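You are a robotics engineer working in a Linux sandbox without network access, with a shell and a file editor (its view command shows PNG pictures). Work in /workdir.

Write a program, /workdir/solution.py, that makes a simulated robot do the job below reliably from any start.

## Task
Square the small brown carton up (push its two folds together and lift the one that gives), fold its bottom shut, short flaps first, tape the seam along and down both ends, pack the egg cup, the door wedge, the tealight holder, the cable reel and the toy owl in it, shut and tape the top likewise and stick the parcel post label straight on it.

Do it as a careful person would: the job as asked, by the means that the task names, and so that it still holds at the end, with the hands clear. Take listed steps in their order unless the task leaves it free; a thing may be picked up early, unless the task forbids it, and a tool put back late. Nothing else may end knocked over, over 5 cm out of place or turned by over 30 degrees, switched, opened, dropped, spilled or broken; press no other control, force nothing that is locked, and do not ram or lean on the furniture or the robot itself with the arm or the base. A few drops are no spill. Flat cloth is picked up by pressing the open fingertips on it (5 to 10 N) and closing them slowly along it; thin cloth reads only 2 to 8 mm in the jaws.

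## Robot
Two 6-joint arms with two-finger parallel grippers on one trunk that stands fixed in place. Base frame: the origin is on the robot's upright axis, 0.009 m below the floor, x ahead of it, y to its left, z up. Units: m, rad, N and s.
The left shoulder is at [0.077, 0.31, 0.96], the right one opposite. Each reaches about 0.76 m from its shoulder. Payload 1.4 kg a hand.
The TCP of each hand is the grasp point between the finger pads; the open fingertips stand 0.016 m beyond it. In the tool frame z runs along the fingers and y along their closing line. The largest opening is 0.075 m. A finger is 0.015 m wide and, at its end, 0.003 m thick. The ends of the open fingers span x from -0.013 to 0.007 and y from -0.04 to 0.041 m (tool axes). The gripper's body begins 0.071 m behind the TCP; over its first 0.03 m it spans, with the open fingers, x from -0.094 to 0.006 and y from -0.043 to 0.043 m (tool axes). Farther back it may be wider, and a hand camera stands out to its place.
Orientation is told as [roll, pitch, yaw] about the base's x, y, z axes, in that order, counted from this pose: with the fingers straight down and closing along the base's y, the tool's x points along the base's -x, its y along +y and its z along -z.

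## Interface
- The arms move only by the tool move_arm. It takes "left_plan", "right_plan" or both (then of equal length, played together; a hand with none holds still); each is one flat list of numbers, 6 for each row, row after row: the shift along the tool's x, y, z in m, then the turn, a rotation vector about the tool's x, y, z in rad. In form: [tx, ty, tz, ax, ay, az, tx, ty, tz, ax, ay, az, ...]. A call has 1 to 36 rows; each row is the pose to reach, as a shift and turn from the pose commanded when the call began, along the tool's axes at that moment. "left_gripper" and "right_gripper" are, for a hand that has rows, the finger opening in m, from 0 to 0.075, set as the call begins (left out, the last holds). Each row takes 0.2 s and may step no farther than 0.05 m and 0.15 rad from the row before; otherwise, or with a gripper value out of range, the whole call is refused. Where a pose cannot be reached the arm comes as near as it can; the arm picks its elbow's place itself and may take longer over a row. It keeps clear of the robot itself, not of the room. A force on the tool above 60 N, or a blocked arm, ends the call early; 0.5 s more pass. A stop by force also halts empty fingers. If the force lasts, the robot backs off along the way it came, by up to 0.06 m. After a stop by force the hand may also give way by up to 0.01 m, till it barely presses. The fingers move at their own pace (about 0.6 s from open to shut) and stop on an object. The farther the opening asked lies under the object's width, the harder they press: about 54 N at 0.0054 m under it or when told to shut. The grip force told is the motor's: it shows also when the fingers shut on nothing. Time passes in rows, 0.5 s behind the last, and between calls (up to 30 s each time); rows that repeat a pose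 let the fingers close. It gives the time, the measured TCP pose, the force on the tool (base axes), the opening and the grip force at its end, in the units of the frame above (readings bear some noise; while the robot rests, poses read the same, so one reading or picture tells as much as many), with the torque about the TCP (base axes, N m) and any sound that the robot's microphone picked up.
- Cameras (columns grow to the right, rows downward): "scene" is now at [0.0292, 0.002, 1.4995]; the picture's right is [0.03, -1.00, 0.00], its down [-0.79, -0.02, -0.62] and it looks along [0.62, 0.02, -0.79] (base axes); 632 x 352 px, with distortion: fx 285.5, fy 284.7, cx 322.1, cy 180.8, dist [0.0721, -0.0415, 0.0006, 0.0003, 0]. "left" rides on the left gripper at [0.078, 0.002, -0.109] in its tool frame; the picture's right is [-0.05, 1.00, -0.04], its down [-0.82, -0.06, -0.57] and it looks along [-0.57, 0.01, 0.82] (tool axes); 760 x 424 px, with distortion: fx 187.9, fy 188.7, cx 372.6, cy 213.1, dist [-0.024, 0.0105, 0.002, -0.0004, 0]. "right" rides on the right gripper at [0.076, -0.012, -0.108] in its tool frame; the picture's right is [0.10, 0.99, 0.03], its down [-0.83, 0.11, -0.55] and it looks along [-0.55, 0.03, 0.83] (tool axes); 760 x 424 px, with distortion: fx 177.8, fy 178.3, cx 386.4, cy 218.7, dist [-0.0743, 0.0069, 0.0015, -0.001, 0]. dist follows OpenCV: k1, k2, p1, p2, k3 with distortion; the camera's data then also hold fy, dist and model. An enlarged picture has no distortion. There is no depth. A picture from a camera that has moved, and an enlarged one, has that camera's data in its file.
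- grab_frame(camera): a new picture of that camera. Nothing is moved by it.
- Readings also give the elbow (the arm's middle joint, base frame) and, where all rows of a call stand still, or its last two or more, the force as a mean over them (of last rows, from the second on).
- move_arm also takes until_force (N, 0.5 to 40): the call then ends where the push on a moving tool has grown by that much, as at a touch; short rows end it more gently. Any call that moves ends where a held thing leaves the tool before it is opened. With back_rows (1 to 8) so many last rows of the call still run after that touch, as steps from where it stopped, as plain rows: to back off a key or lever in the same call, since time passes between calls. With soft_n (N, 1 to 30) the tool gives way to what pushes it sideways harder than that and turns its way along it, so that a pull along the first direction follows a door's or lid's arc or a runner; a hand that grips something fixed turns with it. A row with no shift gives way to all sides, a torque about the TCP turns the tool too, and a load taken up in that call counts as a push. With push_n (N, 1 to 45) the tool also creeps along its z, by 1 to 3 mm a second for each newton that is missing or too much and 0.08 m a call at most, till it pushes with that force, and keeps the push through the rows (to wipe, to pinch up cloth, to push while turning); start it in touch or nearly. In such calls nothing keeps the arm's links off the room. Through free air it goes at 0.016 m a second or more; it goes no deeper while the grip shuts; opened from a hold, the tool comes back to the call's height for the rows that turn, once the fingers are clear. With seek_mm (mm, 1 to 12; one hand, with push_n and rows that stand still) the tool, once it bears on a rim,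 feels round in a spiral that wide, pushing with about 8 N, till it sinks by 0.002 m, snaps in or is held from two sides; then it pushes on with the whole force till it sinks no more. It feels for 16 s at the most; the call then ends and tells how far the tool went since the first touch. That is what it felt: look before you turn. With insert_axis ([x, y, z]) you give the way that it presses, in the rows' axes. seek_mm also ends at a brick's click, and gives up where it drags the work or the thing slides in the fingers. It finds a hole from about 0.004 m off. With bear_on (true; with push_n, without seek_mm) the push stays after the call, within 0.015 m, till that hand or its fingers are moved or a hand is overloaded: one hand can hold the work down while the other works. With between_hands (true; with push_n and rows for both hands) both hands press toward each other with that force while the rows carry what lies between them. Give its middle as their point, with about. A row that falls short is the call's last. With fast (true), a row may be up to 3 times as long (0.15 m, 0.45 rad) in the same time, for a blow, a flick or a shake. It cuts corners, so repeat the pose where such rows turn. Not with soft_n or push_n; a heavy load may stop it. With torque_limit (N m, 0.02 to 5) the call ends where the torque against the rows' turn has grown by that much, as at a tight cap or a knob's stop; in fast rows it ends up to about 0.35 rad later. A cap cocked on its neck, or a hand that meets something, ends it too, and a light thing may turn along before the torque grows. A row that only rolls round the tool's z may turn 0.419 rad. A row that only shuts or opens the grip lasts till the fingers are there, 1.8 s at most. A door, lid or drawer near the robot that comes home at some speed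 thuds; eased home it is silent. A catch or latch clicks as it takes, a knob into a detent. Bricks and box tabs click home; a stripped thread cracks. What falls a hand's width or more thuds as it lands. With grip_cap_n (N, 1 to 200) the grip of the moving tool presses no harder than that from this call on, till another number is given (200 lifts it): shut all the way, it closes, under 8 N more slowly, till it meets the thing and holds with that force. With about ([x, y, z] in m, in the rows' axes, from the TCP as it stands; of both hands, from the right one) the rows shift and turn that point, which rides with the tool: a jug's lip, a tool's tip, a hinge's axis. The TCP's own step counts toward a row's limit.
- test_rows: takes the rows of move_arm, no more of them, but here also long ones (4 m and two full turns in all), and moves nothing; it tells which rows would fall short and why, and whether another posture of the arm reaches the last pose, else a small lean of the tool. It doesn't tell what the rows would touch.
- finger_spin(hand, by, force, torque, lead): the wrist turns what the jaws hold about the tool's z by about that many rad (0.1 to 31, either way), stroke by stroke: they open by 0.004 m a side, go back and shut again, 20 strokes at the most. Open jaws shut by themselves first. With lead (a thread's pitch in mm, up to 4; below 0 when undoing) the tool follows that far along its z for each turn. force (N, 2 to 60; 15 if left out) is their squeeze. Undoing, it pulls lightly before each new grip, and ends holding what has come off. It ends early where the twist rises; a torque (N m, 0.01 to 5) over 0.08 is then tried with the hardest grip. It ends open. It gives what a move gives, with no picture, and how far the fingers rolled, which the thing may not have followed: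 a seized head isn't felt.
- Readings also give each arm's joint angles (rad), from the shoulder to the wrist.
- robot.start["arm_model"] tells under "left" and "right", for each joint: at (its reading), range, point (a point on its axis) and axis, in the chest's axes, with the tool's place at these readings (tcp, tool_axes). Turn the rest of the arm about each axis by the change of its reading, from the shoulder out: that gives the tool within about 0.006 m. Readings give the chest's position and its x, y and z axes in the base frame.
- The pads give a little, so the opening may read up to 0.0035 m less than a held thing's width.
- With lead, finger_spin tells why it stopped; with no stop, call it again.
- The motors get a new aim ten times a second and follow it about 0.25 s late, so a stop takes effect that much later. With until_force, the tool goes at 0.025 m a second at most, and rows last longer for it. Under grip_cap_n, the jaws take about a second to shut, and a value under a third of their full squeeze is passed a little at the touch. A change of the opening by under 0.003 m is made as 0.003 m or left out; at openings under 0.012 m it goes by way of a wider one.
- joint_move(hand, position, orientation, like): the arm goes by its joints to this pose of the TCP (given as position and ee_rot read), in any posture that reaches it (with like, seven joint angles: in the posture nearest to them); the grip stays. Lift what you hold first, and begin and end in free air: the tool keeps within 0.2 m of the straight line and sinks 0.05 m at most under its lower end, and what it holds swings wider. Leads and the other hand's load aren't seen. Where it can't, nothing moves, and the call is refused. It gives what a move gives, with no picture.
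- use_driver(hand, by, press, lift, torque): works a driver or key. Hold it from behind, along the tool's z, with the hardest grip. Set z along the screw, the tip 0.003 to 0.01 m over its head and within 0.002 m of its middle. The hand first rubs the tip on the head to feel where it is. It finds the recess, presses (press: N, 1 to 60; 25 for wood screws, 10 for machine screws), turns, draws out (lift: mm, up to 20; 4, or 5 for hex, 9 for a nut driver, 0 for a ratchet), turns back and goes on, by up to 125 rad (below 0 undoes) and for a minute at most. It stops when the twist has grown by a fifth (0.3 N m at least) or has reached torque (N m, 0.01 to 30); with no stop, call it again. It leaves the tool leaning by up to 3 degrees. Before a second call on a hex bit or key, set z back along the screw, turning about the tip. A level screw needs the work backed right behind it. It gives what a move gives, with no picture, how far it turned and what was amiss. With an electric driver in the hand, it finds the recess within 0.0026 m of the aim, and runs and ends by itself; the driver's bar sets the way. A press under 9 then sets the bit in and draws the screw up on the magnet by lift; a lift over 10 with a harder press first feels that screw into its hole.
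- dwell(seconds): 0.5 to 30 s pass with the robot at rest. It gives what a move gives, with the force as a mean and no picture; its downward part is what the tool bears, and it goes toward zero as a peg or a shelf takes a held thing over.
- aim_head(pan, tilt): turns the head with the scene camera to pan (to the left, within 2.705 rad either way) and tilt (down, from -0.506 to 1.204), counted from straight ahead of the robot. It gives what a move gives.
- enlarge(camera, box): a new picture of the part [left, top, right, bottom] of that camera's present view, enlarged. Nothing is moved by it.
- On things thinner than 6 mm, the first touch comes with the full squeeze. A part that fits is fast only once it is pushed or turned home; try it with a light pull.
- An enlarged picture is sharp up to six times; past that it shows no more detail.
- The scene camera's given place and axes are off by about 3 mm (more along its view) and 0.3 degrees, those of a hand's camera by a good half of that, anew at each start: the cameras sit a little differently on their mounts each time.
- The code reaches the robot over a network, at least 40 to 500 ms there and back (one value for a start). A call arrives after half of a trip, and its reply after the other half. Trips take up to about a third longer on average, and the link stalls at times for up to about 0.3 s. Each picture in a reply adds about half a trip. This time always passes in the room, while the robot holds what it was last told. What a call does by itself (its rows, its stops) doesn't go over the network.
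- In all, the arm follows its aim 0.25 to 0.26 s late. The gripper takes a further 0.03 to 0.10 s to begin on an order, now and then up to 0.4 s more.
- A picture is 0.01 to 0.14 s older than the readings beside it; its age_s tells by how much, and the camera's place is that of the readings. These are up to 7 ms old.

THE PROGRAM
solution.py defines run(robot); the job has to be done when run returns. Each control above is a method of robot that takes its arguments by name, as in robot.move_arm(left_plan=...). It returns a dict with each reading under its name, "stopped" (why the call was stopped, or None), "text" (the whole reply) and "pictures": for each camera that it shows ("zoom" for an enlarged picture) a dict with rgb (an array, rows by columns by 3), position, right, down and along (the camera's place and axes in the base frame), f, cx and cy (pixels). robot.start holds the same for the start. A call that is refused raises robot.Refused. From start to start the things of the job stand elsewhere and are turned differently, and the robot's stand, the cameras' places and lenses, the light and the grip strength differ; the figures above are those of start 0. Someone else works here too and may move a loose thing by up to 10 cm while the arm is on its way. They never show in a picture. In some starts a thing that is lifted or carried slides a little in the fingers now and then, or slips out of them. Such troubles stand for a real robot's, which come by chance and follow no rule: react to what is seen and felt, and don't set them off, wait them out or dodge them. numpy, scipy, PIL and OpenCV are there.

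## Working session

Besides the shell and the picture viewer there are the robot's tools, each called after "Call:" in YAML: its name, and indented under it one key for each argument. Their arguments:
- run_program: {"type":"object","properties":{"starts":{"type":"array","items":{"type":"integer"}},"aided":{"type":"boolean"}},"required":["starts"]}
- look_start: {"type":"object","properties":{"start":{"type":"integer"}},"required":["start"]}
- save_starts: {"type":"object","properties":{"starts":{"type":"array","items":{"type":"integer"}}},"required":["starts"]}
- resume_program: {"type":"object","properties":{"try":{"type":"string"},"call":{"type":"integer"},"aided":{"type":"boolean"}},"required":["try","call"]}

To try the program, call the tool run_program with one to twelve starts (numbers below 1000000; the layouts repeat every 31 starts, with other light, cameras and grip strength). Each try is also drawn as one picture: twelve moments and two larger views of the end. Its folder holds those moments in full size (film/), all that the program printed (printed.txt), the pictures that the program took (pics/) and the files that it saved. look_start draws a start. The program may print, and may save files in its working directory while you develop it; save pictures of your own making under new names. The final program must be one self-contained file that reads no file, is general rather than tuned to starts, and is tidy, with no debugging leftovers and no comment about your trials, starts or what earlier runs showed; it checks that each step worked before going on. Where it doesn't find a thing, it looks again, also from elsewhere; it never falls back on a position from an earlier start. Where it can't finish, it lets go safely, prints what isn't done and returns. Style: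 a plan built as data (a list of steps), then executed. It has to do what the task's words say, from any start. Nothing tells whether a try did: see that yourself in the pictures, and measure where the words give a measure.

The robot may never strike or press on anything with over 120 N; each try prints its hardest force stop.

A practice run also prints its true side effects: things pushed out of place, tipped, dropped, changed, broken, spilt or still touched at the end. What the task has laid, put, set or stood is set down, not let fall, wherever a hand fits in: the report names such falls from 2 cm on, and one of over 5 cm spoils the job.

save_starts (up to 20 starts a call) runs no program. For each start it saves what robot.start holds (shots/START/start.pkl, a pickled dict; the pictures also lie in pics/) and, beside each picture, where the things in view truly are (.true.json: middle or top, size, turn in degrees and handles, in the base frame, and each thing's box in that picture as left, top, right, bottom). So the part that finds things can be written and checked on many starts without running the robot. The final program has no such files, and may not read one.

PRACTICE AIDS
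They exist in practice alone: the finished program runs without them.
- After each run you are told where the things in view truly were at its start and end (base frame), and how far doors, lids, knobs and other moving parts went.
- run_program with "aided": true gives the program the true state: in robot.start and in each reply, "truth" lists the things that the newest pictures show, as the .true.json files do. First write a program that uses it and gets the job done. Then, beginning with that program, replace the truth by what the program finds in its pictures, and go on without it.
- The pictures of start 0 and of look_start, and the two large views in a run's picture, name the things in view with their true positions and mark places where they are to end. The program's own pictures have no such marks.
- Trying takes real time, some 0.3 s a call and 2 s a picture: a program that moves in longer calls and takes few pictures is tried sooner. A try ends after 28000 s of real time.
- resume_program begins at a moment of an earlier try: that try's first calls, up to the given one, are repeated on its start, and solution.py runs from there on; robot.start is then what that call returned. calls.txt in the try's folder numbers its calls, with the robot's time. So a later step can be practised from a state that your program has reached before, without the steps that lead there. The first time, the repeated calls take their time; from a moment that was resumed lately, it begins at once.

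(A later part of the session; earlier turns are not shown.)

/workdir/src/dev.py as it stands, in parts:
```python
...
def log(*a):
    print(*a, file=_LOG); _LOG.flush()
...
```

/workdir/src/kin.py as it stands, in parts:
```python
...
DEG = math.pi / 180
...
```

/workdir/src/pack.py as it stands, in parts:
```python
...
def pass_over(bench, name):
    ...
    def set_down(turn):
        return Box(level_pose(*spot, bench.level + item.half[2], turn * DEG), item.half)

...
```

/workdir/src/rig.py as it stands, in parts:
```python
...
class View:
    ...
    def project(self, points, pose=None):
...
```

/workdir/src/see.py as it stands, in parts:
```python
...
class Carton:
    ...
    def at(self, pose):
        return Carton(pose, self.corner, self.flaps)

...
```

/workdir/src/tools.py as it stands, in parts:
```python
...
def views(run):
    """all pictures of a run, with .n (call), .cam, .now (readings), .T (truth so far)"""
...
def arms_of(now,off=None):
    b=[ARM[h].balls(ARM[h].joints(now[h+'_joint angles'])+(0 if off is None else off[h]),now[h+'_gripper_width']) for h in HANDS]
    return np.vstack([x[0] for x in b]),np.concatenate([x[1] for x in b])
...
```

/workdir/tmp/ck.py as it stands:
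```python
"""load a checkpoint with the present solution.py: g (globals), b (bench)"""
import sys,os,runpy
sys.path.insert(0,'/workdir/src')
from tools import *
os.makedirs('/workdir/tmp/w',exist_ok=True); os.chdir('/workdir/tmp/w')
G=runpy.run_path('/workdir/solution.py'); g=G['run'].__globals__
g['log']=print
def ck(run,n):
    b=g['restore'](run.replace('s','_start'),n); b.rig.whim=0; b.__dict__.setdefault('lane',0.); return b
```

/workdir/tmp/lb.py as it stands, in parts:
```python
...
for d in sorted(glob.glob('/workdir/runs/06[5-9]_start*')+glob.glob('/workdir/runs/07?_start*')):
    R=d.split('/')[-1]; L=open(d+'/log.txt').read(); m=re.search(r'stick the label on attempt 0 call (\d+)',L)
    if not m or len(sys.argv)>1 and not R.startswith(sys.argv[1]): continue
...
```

```bash
cd /workdir && ./lg 067_start1 200 | awk '/===== turn the carton over attempt 3 call 406/{f=1} f' | grep -v '^gun\|^item\|^carton' | head -40; grep -o 'heard: [a-z ,]*' runs/067_start1/log.txt | sort | uniq -c; grep -n 'heard: [^r]' runs/067_start1/log.txt | cut -c1-40,150-260 | head; cat src/touch.py
```

```text
===== turn the carton over attempt 3 call 406 t 1360.5 cpu 73
steer 1.0 l 0,0,0 r 1,1,2
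 true [78 -8 73] 84.0 90
steer 4.5 l 1,1,1,1,3,0 r 1,1,1,2,2,1
>> (1, [([-7, -12, 12]), ([-6, 13, 3])]) [-0.9 -3.9 0.1] [-0.1 3.7 1.9] [0.358, -0.201, 0.834] 85.0 105
>> (2, [([-14, -21, 20]), ([-7, 23, 8])]) [-0.7 -0.4 -0.4] [0.3 -0.4 0.3] [0.347, -0.194, 0.791] 77.0 90
>> (3, [([-19, -22, 16]), ([-4, 23, 5])]) [0.2 0.4 0.5] [-1.2 -1 0.4] [0.347, -0.194, 0.791] 77.0 90
>> (4, [([-16, -22, 23]), ([-4, 23, 5])]) [0.4 -1 0 ] [-0.2 -0.5 -0.2] [0.347, -0.194, 0.791] 77.0 90
>> (5, [([-17, -29, 42]), ([-5, 23, 7])]) [0.9 -0.7 -1.7] [0.2 0 -0.1] [0.347, -0.194, 0.791] 77.0 90
 !! heard: thud
 true [107 -46 34] 65.0 90
choose lead right [25, 80, 0, 1] 0.87
 !! stopped in row 4 (right hand): the held thing left the tool; the commanded pose is now the measured one
XXXXX the move was stopped: stopped in row 4 (right hand): the held thing left the tool; the commanded pose is now the measured one call 431
>> [-0.7 -0.3 0.5] [-0.5 0 0 ] [0.415, -0.192, 0.793] 66.0 58
XXXXX the carton is not to be seen call 442
>> [-0.9 -0.3 1.2] [-0.9 0.3 -0.6] [0.123, -0.54, 0.857] -75.0 98
XXXXX the carton is not to be seen call 454
>> [-1.4 -0.2 1.9] [-0.7 3.4 2.8] [0.105, -0.538, 0.853] -73.0 92
XXXXX the carton is not to be seen call 466
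>> [-0.8 -0.6 -1.4] [-0.2 2.1 3.5] [0.111, -0.538, 0.852] -74.0 94
XXXXX the carton is not to be seen call 476
>> [-0.3 -0.7 -0.5] [-0.4 2.6 2.9] [0.106, -0.537, 0.849] -73.0 92
===== let go attempt 0 call 477 t 1569.3 cpu 93
      8 heard: rip
      2 heard: rip, rip, rip
      2 heard: snap
      1 heard: thud
666:     !! heard: snap
859:     !! heard: snap
1176:     !! heard: thud
from find import *  # LOCAL

# ---------------------------------------------------------------- choosing how to hold the hands

TIP = vec(0, 0, 0.011)
TIP_RADIUS = 0.006
UNREACHED = 1000.0


def all_turns(spacing=14 * DEG):
    """Tool axes, evenly spread, with the fingers anywhere from straight down to level."""
    turns = []
    for tilt in np.arange(0.5, 7) * spacing:
        for yaw in np.linspace(-math.pi, math.pi, round(2 * math.pi * math.sin(tilt) / spacing), endpoint=False):
            z = leaning(heading(yaw), tilt)
            turns += [axes(z, rot(z, roll) @ -heading(yaw)) for roll in np.arange(16) * math.pi / 8]
    return np.array(turns)


TURNS = all_turns()


def shortfall(value, wanted):
    return np.maximum(1 - value / wanted, 0) ** 2


def strain(rig, hand, p, R, opening=0.0, boxes=(), ignore=()):
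    """The postures for these poses, and how awkward each is: near the arm's limits, these boxes or anything else.

    The fingertips may touch the boxes. The rig's whim makes a repeated attempt choose differently."""
    q, slack = rig.arm[hand].solve(p, R)
    cost, kept = np.full(len(q), UNREACHED), slack > 0.02
    if kept.any():
        cost[kept] = 1.5 * shortfall(slack[kept], 0.3) + 2 * shortfall(rig.room(hand, q[kept], opening, ignore), 0.02)
    if kept.any() and boxes:
        middles, radii = rig.balls(hand, q[kept], opening)
        gaps = np.min([box.distance(middles) for box in boxes], 0) - radii
        cost[kept] += shortfall(gaps[:, np.r_[2:9, 11:18]].min(1), 0.008) + 2 * shortfall(gaps[:, 18:].min(1), 0.02)
    return q, cost + rig.whim * rig.random.random(len(q))


def rate(rig, hand, options, poses, opening=0.0, scenes=None, ignore=()):
    """The options' own costs, with how ill poses(*option) suit the arm added to them."""
    costs = []
    for k, column in enumerate(zip(*(poses(*option) for option in options))):
        p, R = np.array([pose.p for pose in column]), np.array([pose.R for pose in column])
        costs.append(strain(rig, hand, p, R, opening, scenes[k] if scenes else (), ignore)[1])
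    rig.costs = np.array(costs)  # DEV
    return np.max(costs, 0) + 0.3 * np.mean(costs, 0) + list(options.values())


def choose(rig, hand, options, *rating):
    """The best rated of the options, and its cost."""
    total = rate(rig, hand, options, *rating)
    log_choice(hand, list(options)[total.argmin()], total.min(), rig.costs[:, total.argmin()])  # DEV
    return list(options)[total.argmin()], total.min()


class Touch:
    """The shut fingers push on a point: with their tips, or with a flank just behind the tips if it is on an edge.

    With a twist, they should have turned so far about their push since the touch before."""
    FLANKS = unit([[-.72, .1, -.69], [-.72, -.1, -.69], [0, .2, -1], [0, -.2, -1]])

    def __init__(self, point, force, on_edge=False, twist=0.0):
        self.point, self.force, self.on_edge, self.twist = point, force, on_edge, twist

    def choices(self, rig, hand, boxes, ignore, keep=400):
        """The best poses for it, with their postures, balls and costs."""
        p = self.point - TIP_RADIUS * unit(self.force) - TURNS @ TIP
        q, cost = strain(rig, hand, p, TURNS, 0.0, boxes, ignore)
        push = unit(self.force) @ TURNS
        cost += 5 * (push @ self.FLANKS.T).max(1) ** 2 + 0.3 * (1 + TURNS[:, 2, 2]) if self.on_edge else 0.3 * (1 - push[:, 2])
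        best = np.argsort(cost)[:keep]
        if cost[best[0]] >= UNREACHED:
            raise Failed('the %s arm cannot reach there' % hand)
        middles, radii = rig.balls(hand, q[best], 0.0)
        return dict(touch=self, p=p[best], R=TURNS[best], q=q[best], cost=cost[best], middles=middles, radii=radii)


def cheapest(rig, choices, others):
    """The cheapest smooth way through the stages' choices that stays off the other arm's balls."""
    total, steps = 0, []
    for k, choice in enumerate(choices):
        if k:
            sums = total + 2 * (((choice['q'][:, None] - choices[k - 1]['q']) * [1, .5, .5, 1, 1, .6]) ** 2).sum(-1)
            if choice['touch'].twist:
                swept = np.cross(unit(choice['touch'].force), choices[k - 1]['R'], axisb=1, axisc=1)
                sums += 6 * (np.einsum('iab,jab->ij', choice['R'], swept) / 2 - choice['touch'].twist) ** 2
            steps.append(sums.argmin(1))
            total = sums.min(1)
        total = total + choice['cost']
        if others:
            total = total + 3 * shortfall(rig.apart((choice['middles'], choice['radii']), others[k]), 0.055)
    picks = [int(total.argmin())]
    for step in steps[::-1]:
        picks.insert(0, step[picks[0]])
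    return total.min(), picks


def steer(rig, touches, scenes, ignore=()):
    """An aim for each touch of one hand or both; scenes holds the boxes that are about at each."""
    ignore = ('carton', *ignore) + (('arm',) if len(touches) == 2 else ())
    choices = {h: [t.choices(rig, h, boxes, ignore) for t, boxes in zip(touches[h], scenes)] for h in touches}
    results = []
    for order in itertools.permutations(touches):
        picks, costs, others = {}, {}, None
        for h in order * len(order):
            costs[h], picks[h] = cheapest(rig, choices[h], others)
            others = [(c['middles'][i], c['radii']) for c, i in zip(choices[h], picks[h])]
        results.append((sum(costs.values()), picks))
    picks = min(results, key=lambda r: r[0])[1]
    log('steer %.1f' % min(r[0] for r in results), *[h[0] + ' ' + ','.join('%.0f' % (10 * c['cost'][i]) for c, i in zip(choices[h], picks[h])) for h in touches])  # DEV
    return {h: [Aim(Pose(c['p'][i], c['R'][i]), t.force) for t, c, i in zip(touches[h], choices[h], picks[h])]
            for h in touches}


def eased(aim, gap=0.0):
    """An aim without its force, drawn back by this gap."""
    return aim.moved(-gap * unit(aim.force))


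def fingertips(point, z, x):
    """The pose with the ends of the fingers at this point."""
    return Pose(point, axes(z, x)).back(0.016)


def viewing_postures(rig, hand, points, side=UP, boxes=()):
    """Postures, best first, in which the hand's camera sees these points from near by and from about this side."""
    arm, view, middle = rig.arm[hand], rig.camera[hand], points.mean(0)
    postures = rig.random.uniform([-1.3, -.5, .8, -1.3, -1.3, -1.8], [1.3, 1.1, 2.6, 1.3, 1.3, 1.8], (60000, 6))
    p, R = arm.chain(postures)[:2]
    away = p + R @ view.mount.p - middle
    postures = postures[(norm(away) < 0.5) & (unit(away) @ side > 0.55 + 0.4 * bool(boxes)) & ((unit(away) * R[..., 2]).sum(1) < -0.4)][:1500]
    rated = []
    for q in postures[rig.room(hand, postures) > 0.05] if len(postures) else ():
        view.pose, view.arms = arm.forward(q) * view.mount, rig.balls(hand, q)
        seen = view.shows(points, 15) & ~hidden(view, points) & (ray_depths(view.pose.p, points - view.pose.p, boxes) > 0.97)
        rated.append((seen.mean() - norm(view.pose.p - middle), q))
    if len(rated) < 6:
        raise Failed('the %s hand finds no place to look from' % hand)
    log('viewing', hand, len(rated), '%.2f' % max(r[0] for r in rated))  # DEV
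    return np.array([q for _, q in sorted(rated, key=lambda r: -r[0])])
```

```bash
cd /workdir && for d in runs/06[57]_start*; do echo -n "$(basename $d | sed 's/_start/s/') "; ./lg $(basename $d) 200 | awk '/===== turn the carton over/{f=1} /===== pack/{f=0} f' | grep '^>> ([1235],' | head -4 | sed 's/>> (//; s/[][()]//g; s/,//g' | awk '{printf "| %s: L %s %s %s R %s %s %s F%.0f ", $1,$2,$3,$4,$5,$6,$7,($12-$9)/2} END {print $NF}'; done
```

```text
065s0 
065s10 
065s13 | 1: L 1 -1 4 R 0 0 -2 F7 | 2: L 1 1 0 R -2 0 -2 F8 | 3: L -5 0 0 R 0 0 -1 F8 | 5: L -3 0 6 R -1 1 6 F9 0
065s15 | 1: L 2 -2 4 R -3 3 -1 F7 | 2: L 0 -2 0 R -2 2 0 F7 | 3: L -4 -1 0 R -2 3 -2 F7 | 5: L -4 -3 4 R -5 4 2 F7 3
065s16 
065s19 | 1: L 0 1 -7 R -2 7 1 F7 | 2: L -3 1 -10 R -1 6 -1 F7 | 3: L -7 -11 10 R -7 22 -5 F1 | 5: L -3 -15 33 R -4 25 21 F1 4
065s2 | 1: L 7 1 2 R -2 0 -3 F8 | 2: L 3 2 -3 R -1 0 -3 F8 | 3: L -2 3 2 R 1 0 -2 F9 | 5: L -3 1 3 R 2 -1 7 F9 0
065s23 | 1: L -4 -2 -6 R -3 7 -3 F5 | 2: L -6 -5 -1 R -2 7 -4 F5 | 3: L -8 -5 8 R -5 9 -7 F5 | 5: L -6 -6 10 R -3 9 2 F6 1
065s5 
065s7 | 1: L 1 1 -3 R -2 0 -2 F7 | 2: L -5 1 -1 R 0 1 -1 F8 | 3: L -6 -1 1 R -1 1 -3 F8 | 5: L 19 1 48 R -2 5 9 F9 23
065s8 | 1: L 4 0 1 R -2 3 1 F7 | 2: L -1 -1 -2 R -1 2 -1 F7 | 3: L -4 -3 2 R -2 2 -2 F8 | 5: L -6 -3 7 R -1 1 5 F8 0
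065s9 
067s0 | 1: L 0 0 -12 R -4 7 0 F7 | 2: L 3 0 4 R -3 6 -2 F7 | 3: L 1 -1 4 R -2 6 -7 F7 | 5: L 2 -1 3 R -3 7 5 F7 0
067s1 | 1: L 1 -1 -5 R -4 3 -3 F7 | 2: L -1 2 -12 R -3 6 0 F7 | 3: L -6 -10 12 R -5 24 4 F0 | 5: L 1 -14 49 R -9 28 2 F1 0
067s10 | 1: L 6 1 0 R -3 2 0 F8 | 2: L 2 1 0 R -3 1 -1 F8 | 3: L -3 2 -1 R -1 1 -1 F8 | 5: L -1 1 6 R -2 1 4 F9 2
067s11 | 1: L 0 3 -15 R -5 3 0 F8 | 2: L 3 4 -8 R -2 2 -2 F8 | 3: L -1 1 -2 R 0 0 -4 F8 | 5: L 1 2 6 R 0 1 4 F9 2
067s12 | 1: L -3 0 -9 R -2 5 2 F6 | 2: L -6 -1 -10 R -1 5 3 F6 | 3: L -6 -12 13 R -6 22 -2 F-0 | 5: L -1 -17 35 R -9 25 3 F-0 0
067s14 | 1: L -6 0 -9 R -1 3 1 F6 | 2: L -13 -12 8 R -5 18 6 F1 | 3: L -14 -14 14 R -5 24 0 F-0 | 5: L -11 -20 41 R -8 25 2 F0 0
067s16 | 1: L 2 1 -9 R -1 6 2 F7 | 2: L 2 0 -3 R -1 6 -3 F7 | 3: L -2 -1 2 R -1 6 -4 F6 | 5: L -3 0 4 R -2 8 5 F7 1
067s25 
067s3 | 1: L 6 0 4 R -2 2 -2 F8 | 2: L 4 1 -1 R -3 2 -1 F8 | 3: L -3 2 1 R -1 2 -1 F8 | 5: L -4 0 7 R -1 1 6 F8 0
067s4 | 1: L 1 -2 3 R -3 4 -1 F6 | 2: L -2 -1 -2 R -1 3 -2 F7 | 3: L -4 -1 -1 R -1 3 0 F7 | 5: L -7 -19 35 R 0 18 30 F1 5
067s6 | 1: L 1 -1 2 R -1 1 0 F7 | 2: L 0 -1 0 R -1 2 -2 F7 | 3: L -2 -1 0 R -3 2 -4 F8 | 5: L -4 -3 3 R -2 2 4 F8 0
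067s9 | 1: L -3 2 -12 R -3 3 1 F7 | 2: L -3 0 3 R -3 2 0 F7 | 3: L -7 -1 -1 R -2 3 -1 F7 | 5: L -5 -3 4 R -4 3 7 F7 1
```

```bash
cd /workdir && cat tmp/v.py | head -30; ls runs/067_start1/ runs/067_start1/film; python3 tmp/v.py 3 520 067s1:333:s 067s1:364:s 067s1:374:s 067s1:394:s 067s1:424:s 067s1:434:s && echo ok
```

```text
"""v.py cols width run:n[:cam] ... -> first picture at/after call n"""
import sys; sys.path.insert(0,'/workdir/src')
from tools import *
cols,w=int(sys.argv[1]),int(sys.argv[2]); ims=[]; C={}
for a in sys.argv[3:]:
    run,n,*cam=a.split(':'); run=run.replace('s','_start'); n=int(n)
    vs=C.setdefault(run,None) or views(run); C[run]=vs
    vs=[v for v in vs if not cam or v.cam[0]==cam[0]]
    v=[v for v in vs if v.n>=n][0] if n>0 else [v for v in vs if v.n<=-n][-1]
    im=cv2.resize(v.rgb,(w,w*v.h//v.w),interpolation=cv2.INTER_AREA); cv2.putText(im,'%s %d'%(run.split('start')[1],v.n),(3,14),0,.5,(255,255,0),1); ims.append(im)
sheet(ims,cols); print('ok')
runs/067_start1/:
calls.txt
ck_108.pkl
ck_124.pkl
ck_14.pkl
ck_140.pkl
ck_189.pkl
ck_222.pkl
ck_260.pkl
ck_291.pkl
ck_331.pkl
ck_37.pkl
ck_59.pkl
ck_75.pkl
film
film.png
log.txt
pics
printed.txt
rec.pkl
solution.py

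runs/067_start1/film:
00_0s.png
01_41s.png
02_83s.png
03_122s.png
04_176s.png
05_308s.png
06_534s.png
07_753s.png
08_1001s.png
09_1172s.png
10_1373s.png
11_1573s.png
ok
ok
```

View /workdir/tmp/a.png

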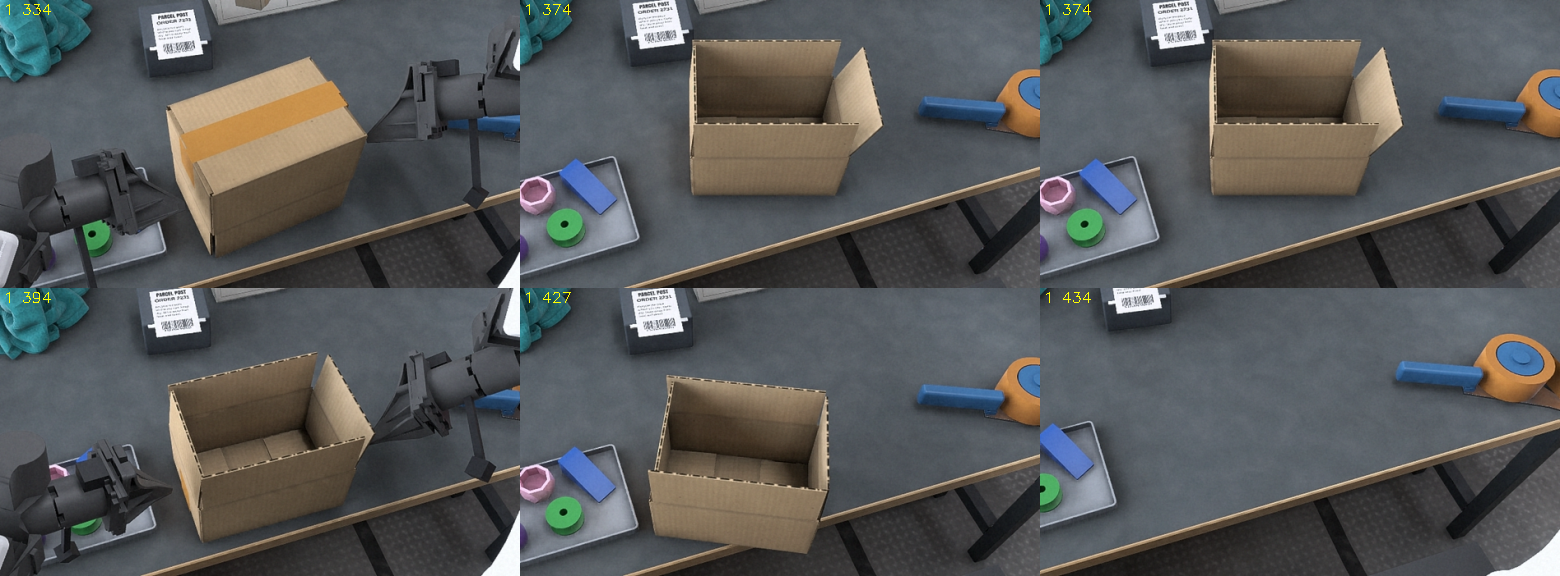

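```bash
cd /workdir && sed -n '1,36p;372,386p' src/find.py; cat src/tools.py | sed -n 1,78p | grep -n 'def \|truth' ; grep -n 'def compare' -A14 src/dev.py
```

```text
from see import *  # LOCAL

# ---------------------------------------------------------------- finding things in pictures

# A colour: its hue, how far from that it may be (degrees), and its least saturation.
CARD, TAPE, YELLOW, DEEP_YELLOW = (38, 27, 0.16), (36, 20, 0.5), (48, 17, 0.52), (48, 17, 0.65)
GREEN, BLUE, PURPLE, PINK, ANY_COLOUR = (132, 25, 0.25), (215, 24, 0.3), (278, 28, 0.2), (337, 27, 0.12), (0, 181, 0.2)


def shades(view, level):
    """Hue, saturation and brightness, with the table taken for grey."""
    if not hasattr(view, 'shades'):
        rgb, grey = cv2.GaussianBlur(view.rgb.astype(np.float32), (0, 0), 0.7), table_colour(view, level)
        view.shades = cv2.cvtColor(np.minimum(rgb / grey, 255 / grey.max()).astype(np.float32), cv2.COLOR_RGB2HSV)
    return view.shades


def coloured(view, level, colour):
    hue, saturation, brightness = np.moveaxis(shades(view, level), -1, 0)
    return (np.abs(wrap(hue - colour[0], 360)) < colour[1]) & (saturation > colour[2]) & (saturation * brightness > 0.18)


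def white(view, level):
    _, saturation, brightness = np.moveaxis(shades(view, level), -1, 0)
    return (saturation < 0.15) & (brightness > min(1.6, 0.35 + 0.65 * np.percentile(brightness, 99.5)))


def opened(mask, size, operation=cv2.MORPH_OPEN):
    disc = cv2.getStructuringElement(cv2.MORPH_ELLIPSE, (int(size) | 1,) * 2)
    return cv2.morphologyEx(mask.astype(np.uint8), operation, disc)


def bridged(mask, size):
    return opened(mask, size, cv2.MORPH_CLOSE)




def taped(view, level, lid, points):
    """At which of these points, in the lid's axes, there is tape, which is of a deeper colour than the card on both sides."""
    saturation = cv2.GaussianBlur(shades(view, level)[..., 1], (0, 0), 1.5)
    on, beside = (trace(view, saturation, lid.at(points[:, None] + np.outer((-aside, aside), LEFT))) for aside in (0.007, 0.055))
    log('tape', np.round(on.max(1) - np.median(beside.max(1)), 2))  # DEV
    return on.max(1) > np.median(beside.max(1)) + 0.1


def see_ribbon(view, level, roller):
    """How far along this pose's y the tape runs over the roller's top, by its edge against the roller's dark end."""
    steps = np.arange(-0.05, 0.002, 0.001)
    profile = trace(view, warmth(view, level), roller.at([[(x, y, 0) for x in (-0.003, 0, 0.003, 0.006)] for y in steps])).mean(1)
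    return steps[2 + (profile[4:] - profile[:-4]).argmax()] + 0.024
9:def load(f):
14:def ortho(v,frame,x0,x1,y0,y1,res,grid=None):
27:def save(im,f='/workdir/tmp/a.png'): Image.fromarray(im).save(f)
28:def sheet(ims,cols,f='/workdir/tmp/a.png',scale=1):
34:def rundir(run): return sorted(glob.glob('/workdir/runs/%s*'%run if 'start' not in run else '/workdir/runs/'+run))[0]
35:def recs(run):
41:def short(n): return n.replace('small brown carton ', '').replace('small brown ', '')
42:def views(run):
43:    """all pictures of a run, with .n (call), .cam, .now (readings), .T (truth so far)"""
50:        for t in r.get('truth',[]): T[short(t['name'])]=dict(t,n=r['n'])
62:def P(r,h): return Pose(r[h+'_position'],from_rpy(r[h+'_ee_rot']))
63:def start(n): return pickle.load(open(f'/workdir/shots/{n}/start.pkl','rb'))
64:def truth(n):
70:def arms_of(now,off=None):
73:def draw(v,boxes,im=None,col=(255,0,0)):
81:def compare(b,first=False):
82-    g=b.rig; t=g.T.get('carton'); c=b.carton
83-    if not t: return
84-    if first: g.bias=c.pose.p-(vec(*t['centre'])+0.075*heading(t['yaw']*DEG)+[0,0,.0043]); log('bias',np.round(g.bias*1000,1))
85-    else: log('  true',np.round((c.pose.p-g.bias-t['centre'])*1000),t['yaw'],t['tilt'],angles(g))
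86-def true_item(b,name):
87-    t=b.rig.T.get(name); return t and (np.round(b.carton.pose.local(t['centre']+b.rig.bias),3),t['tilt'])
88-def begin_step(b,name):
89-    log('=====',name,'attempt',b.attempt,'call',getattr(b.rig,'n',0),'t',b.rig.now['clock'],'cpu %.0f'%time.process_time())
90-    if b.attempt==0 and hasattr(b.rig,'n') and name!='let go':
91-        b.index+=1; pickle.dump(_plain(b),open('ck_%d.pkl'%b.rig.n,'wb'))
92-    if b.index>=STOP or b.fails>=FAILS: raise SystemExit
93-def failed_step(b,trouble):
94-    log('XXXXX',trouble,'call',b.rig.n); b.fails+=1
95-    if not isinstance(trouble,Failed):
```

```bash
cd /workdir && grep -n -A6 '===== turn the carton over attempt 1' runs/067_start1/log.txt | cut -c1-110; cat > tmp/tf.py <<'E'
from ck import *
import re,glob
for d in sorted(glob.glob('/workdir/runs/06[457]_start*')):
    run=d.split('/')[-1]; L=open(d+'/log.txt').read()
    parts=[p for p in L.split('===== ')[1:]]
    ks=[k for k,p in enumerate(parts) if p.startswith('turn the carton over')]
    if not ks: continue
    n0=int(re.search(r'call (\d+)',parts[ks[0]]).group(1)); b=g['restore'](run,n0)
    V={v.n:v for v in views(run)}; out=[]
    for k in [ks[0]-1]+ks:
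        n=None; cs=[]
        for line in parts[k].split('\n'):
            m=re.match(r'\s*\[?\s*(\d+)\]? .*enlarge',line)
            if m: n=int(m.group(1)); cs=[]
            m=re.match(r'carton \[([^\]]*)\] yaw (\S+).*share (\S+) cover (\S+)',line)
            if m: cs.append((float(m.group(4))+.15*float(m.group(3)),[float(x) for x in m.group(1).split()],float(m.group(2))))
            if line.startswith('  true') and cs and n in V:
                _,p,yaw=max(cs); v=V[n]; tilt=re.search(r'\] \S+ (\d+)',line).group(1)
                v.arms=arms_of(v.now)
                h=p[2]-b.level; lying=abs(h-.0785)<.006
                top=g['level_pose'](p[0],p[1],b.level+0.17,yaw*DEG)
                pts=top.at([(x,y-0.038*lying,0) for x in np.linspace(-.08,.08,17) for y in np.linspace(-.045,.045,19)])
                hsv=g['sample'](g['shades'](v,b.level),v.project(pts)); s,br=hsv[:,1],hsv[:,2]
                out.append('%s%s:%.2f/%.2f'%('L' if lying else 'B' if h>.1 else 'U',tilt,np.percentile(s,85)-np.percentile(s,15),np.percentile(br,15)/np.percentile(br,85)))
    print(run.replace('_start','s'),' '.join(out))
E
cd tmp && python3 tf.py
```

```text
939:===== turn the carton over attempt 1 call 346 t 1190.8 cpu 61
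940-steer 10.5 l 1,1,0,1,1 r 65,22,2,1,1
941-#347 move_arm t=1200.8 {'left_gripper': 0.0}
942-     l [0.4677 -0.0221 0.9027 | 0.6 -77.2 -51.1] F[0.1, -0.5, 0.5] w0.0000
943-#348 move_arm t=1207.8 {'right_gripper': 0.0}
944-     r [0.7126 -0.1755 0.9090 | -30.2 -44.8 83.8] F[-2.8, 0.4, 0.4] w0.0000
945-#349 enlarge t=None {'camera': 'scene', 'box': [173, 56, 416, 191]}
064s10 
064s11 
064s14 
064s16 
064s5 
065s13 
065s15 
065s19 
065s2 
065s23 
065s7 
065s8 
067s0 
067s1 
067s10 
067s11 
067s12 
067s14 
067s16 
067s3 
067s4 
067s6 
067s9 
```

```bash
cd /workdir/tmp && sed -i "s/m=re.match(r'\\\\s\*\\\\\[?.*enlarge',line)/m=re.match(r'#(\\\\d+) enlarge',line)/" tf.py && grep -n enlarge tf.py && python3 tf.py
```

```text
13:            m=re.match(r'#(\d+) enlarge',line)
064s10 B90:0.30/0.93 L0:0.01/0.97 U90:0.08/0.56
064s11 B90:0.27/0.94 B90:0.27/0.94 B90:0.28/0.94 B90:0.26/0.93 L0:0.01/0.96 U90:0.09/0.52
064s14 B90:0.29/0.93 L0:0.01/0.97 U90:0.09/0.55
064s16 B90:0.33/0.94 L0:0.01/0.97 U90:0.13/0.59
064s5 B90:0.29/0.93 L0:0.01/0.97 U90:0.10/0.65
065s13 B90:0.27/0.94 L0:0.01/0.96 L0:0.01/0.96 L0:0.01/0.96 U90:0.15/0.52
065s15 B90:0.28/0.95 L0:0.01/0.97 U90:0.08/0.59
065s19 B90:0.32/0.92 L7:0.01/0.96 L0:0.01/0.95 U90:0.08/0.58
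065s2 B90:0.29/0.92 L0:0.01/0.96 U90:0.10/0.62
065s23 B90:0.29/0.95 L0:0.01/0.97 U90:0.09/0.55
065s7 B90:0.30/0.94 L0:0.01/0.97 U90:0.10/0.53
065s8 B90:0.32/0.93 L0:0.01/0.96 U90:0.12/0.61
067s0 B90:0.30/0.95 B90:0.29/0.93 L0:0.01/0.96 U90:0.11/0.60
067s1 B90:0.28/0.95 B90:0.06/0.51 B90:0.06/0.51 B79:0.12/0.47 B90:0.08/0.59 B90:0.06/0.56 B90:0.06/0.56 B90:0.07/0.55 B90:0.08/0.63 B90:0.06/0.57 B90:0.06/0.58 B90:0.06/0.63 U90:0.10/0.46
067s10 B90:0.29/0.94 L0:0.01/0.95 U90:0.09/0.57
067s11 B90:0.27/0.93 L0:0.01/0.96 L0:0.01/0.96 U90:0.10/0.62
067s12 B90:0.30/0.93 L0:0.02/0.96 U90:0.11/0.59
067s14 B90:0.29/0.93 B85:0.17/0.43 B85:0.18/0.42 B90:0.10/0.58 L90:0.04/0.62 U90:0.04/0.74
067s16 B90:0.33/0.94 L0:0.02/0.96 U90:0.14/0.59
067s3 B90:0.27/0.93 L0:0.01/0.96 U90:0.15/0.62
067s4 B90:0.31/0.94 L0:0.01/0.96 U90:0.15/0.45
067s6 B90:0.30/0.94 L0:0.02/0.96 U90:0.11/0.58
067s9 B90:0.30/0.93 L0:0.01/0.96 U90:0.07/0.50
```

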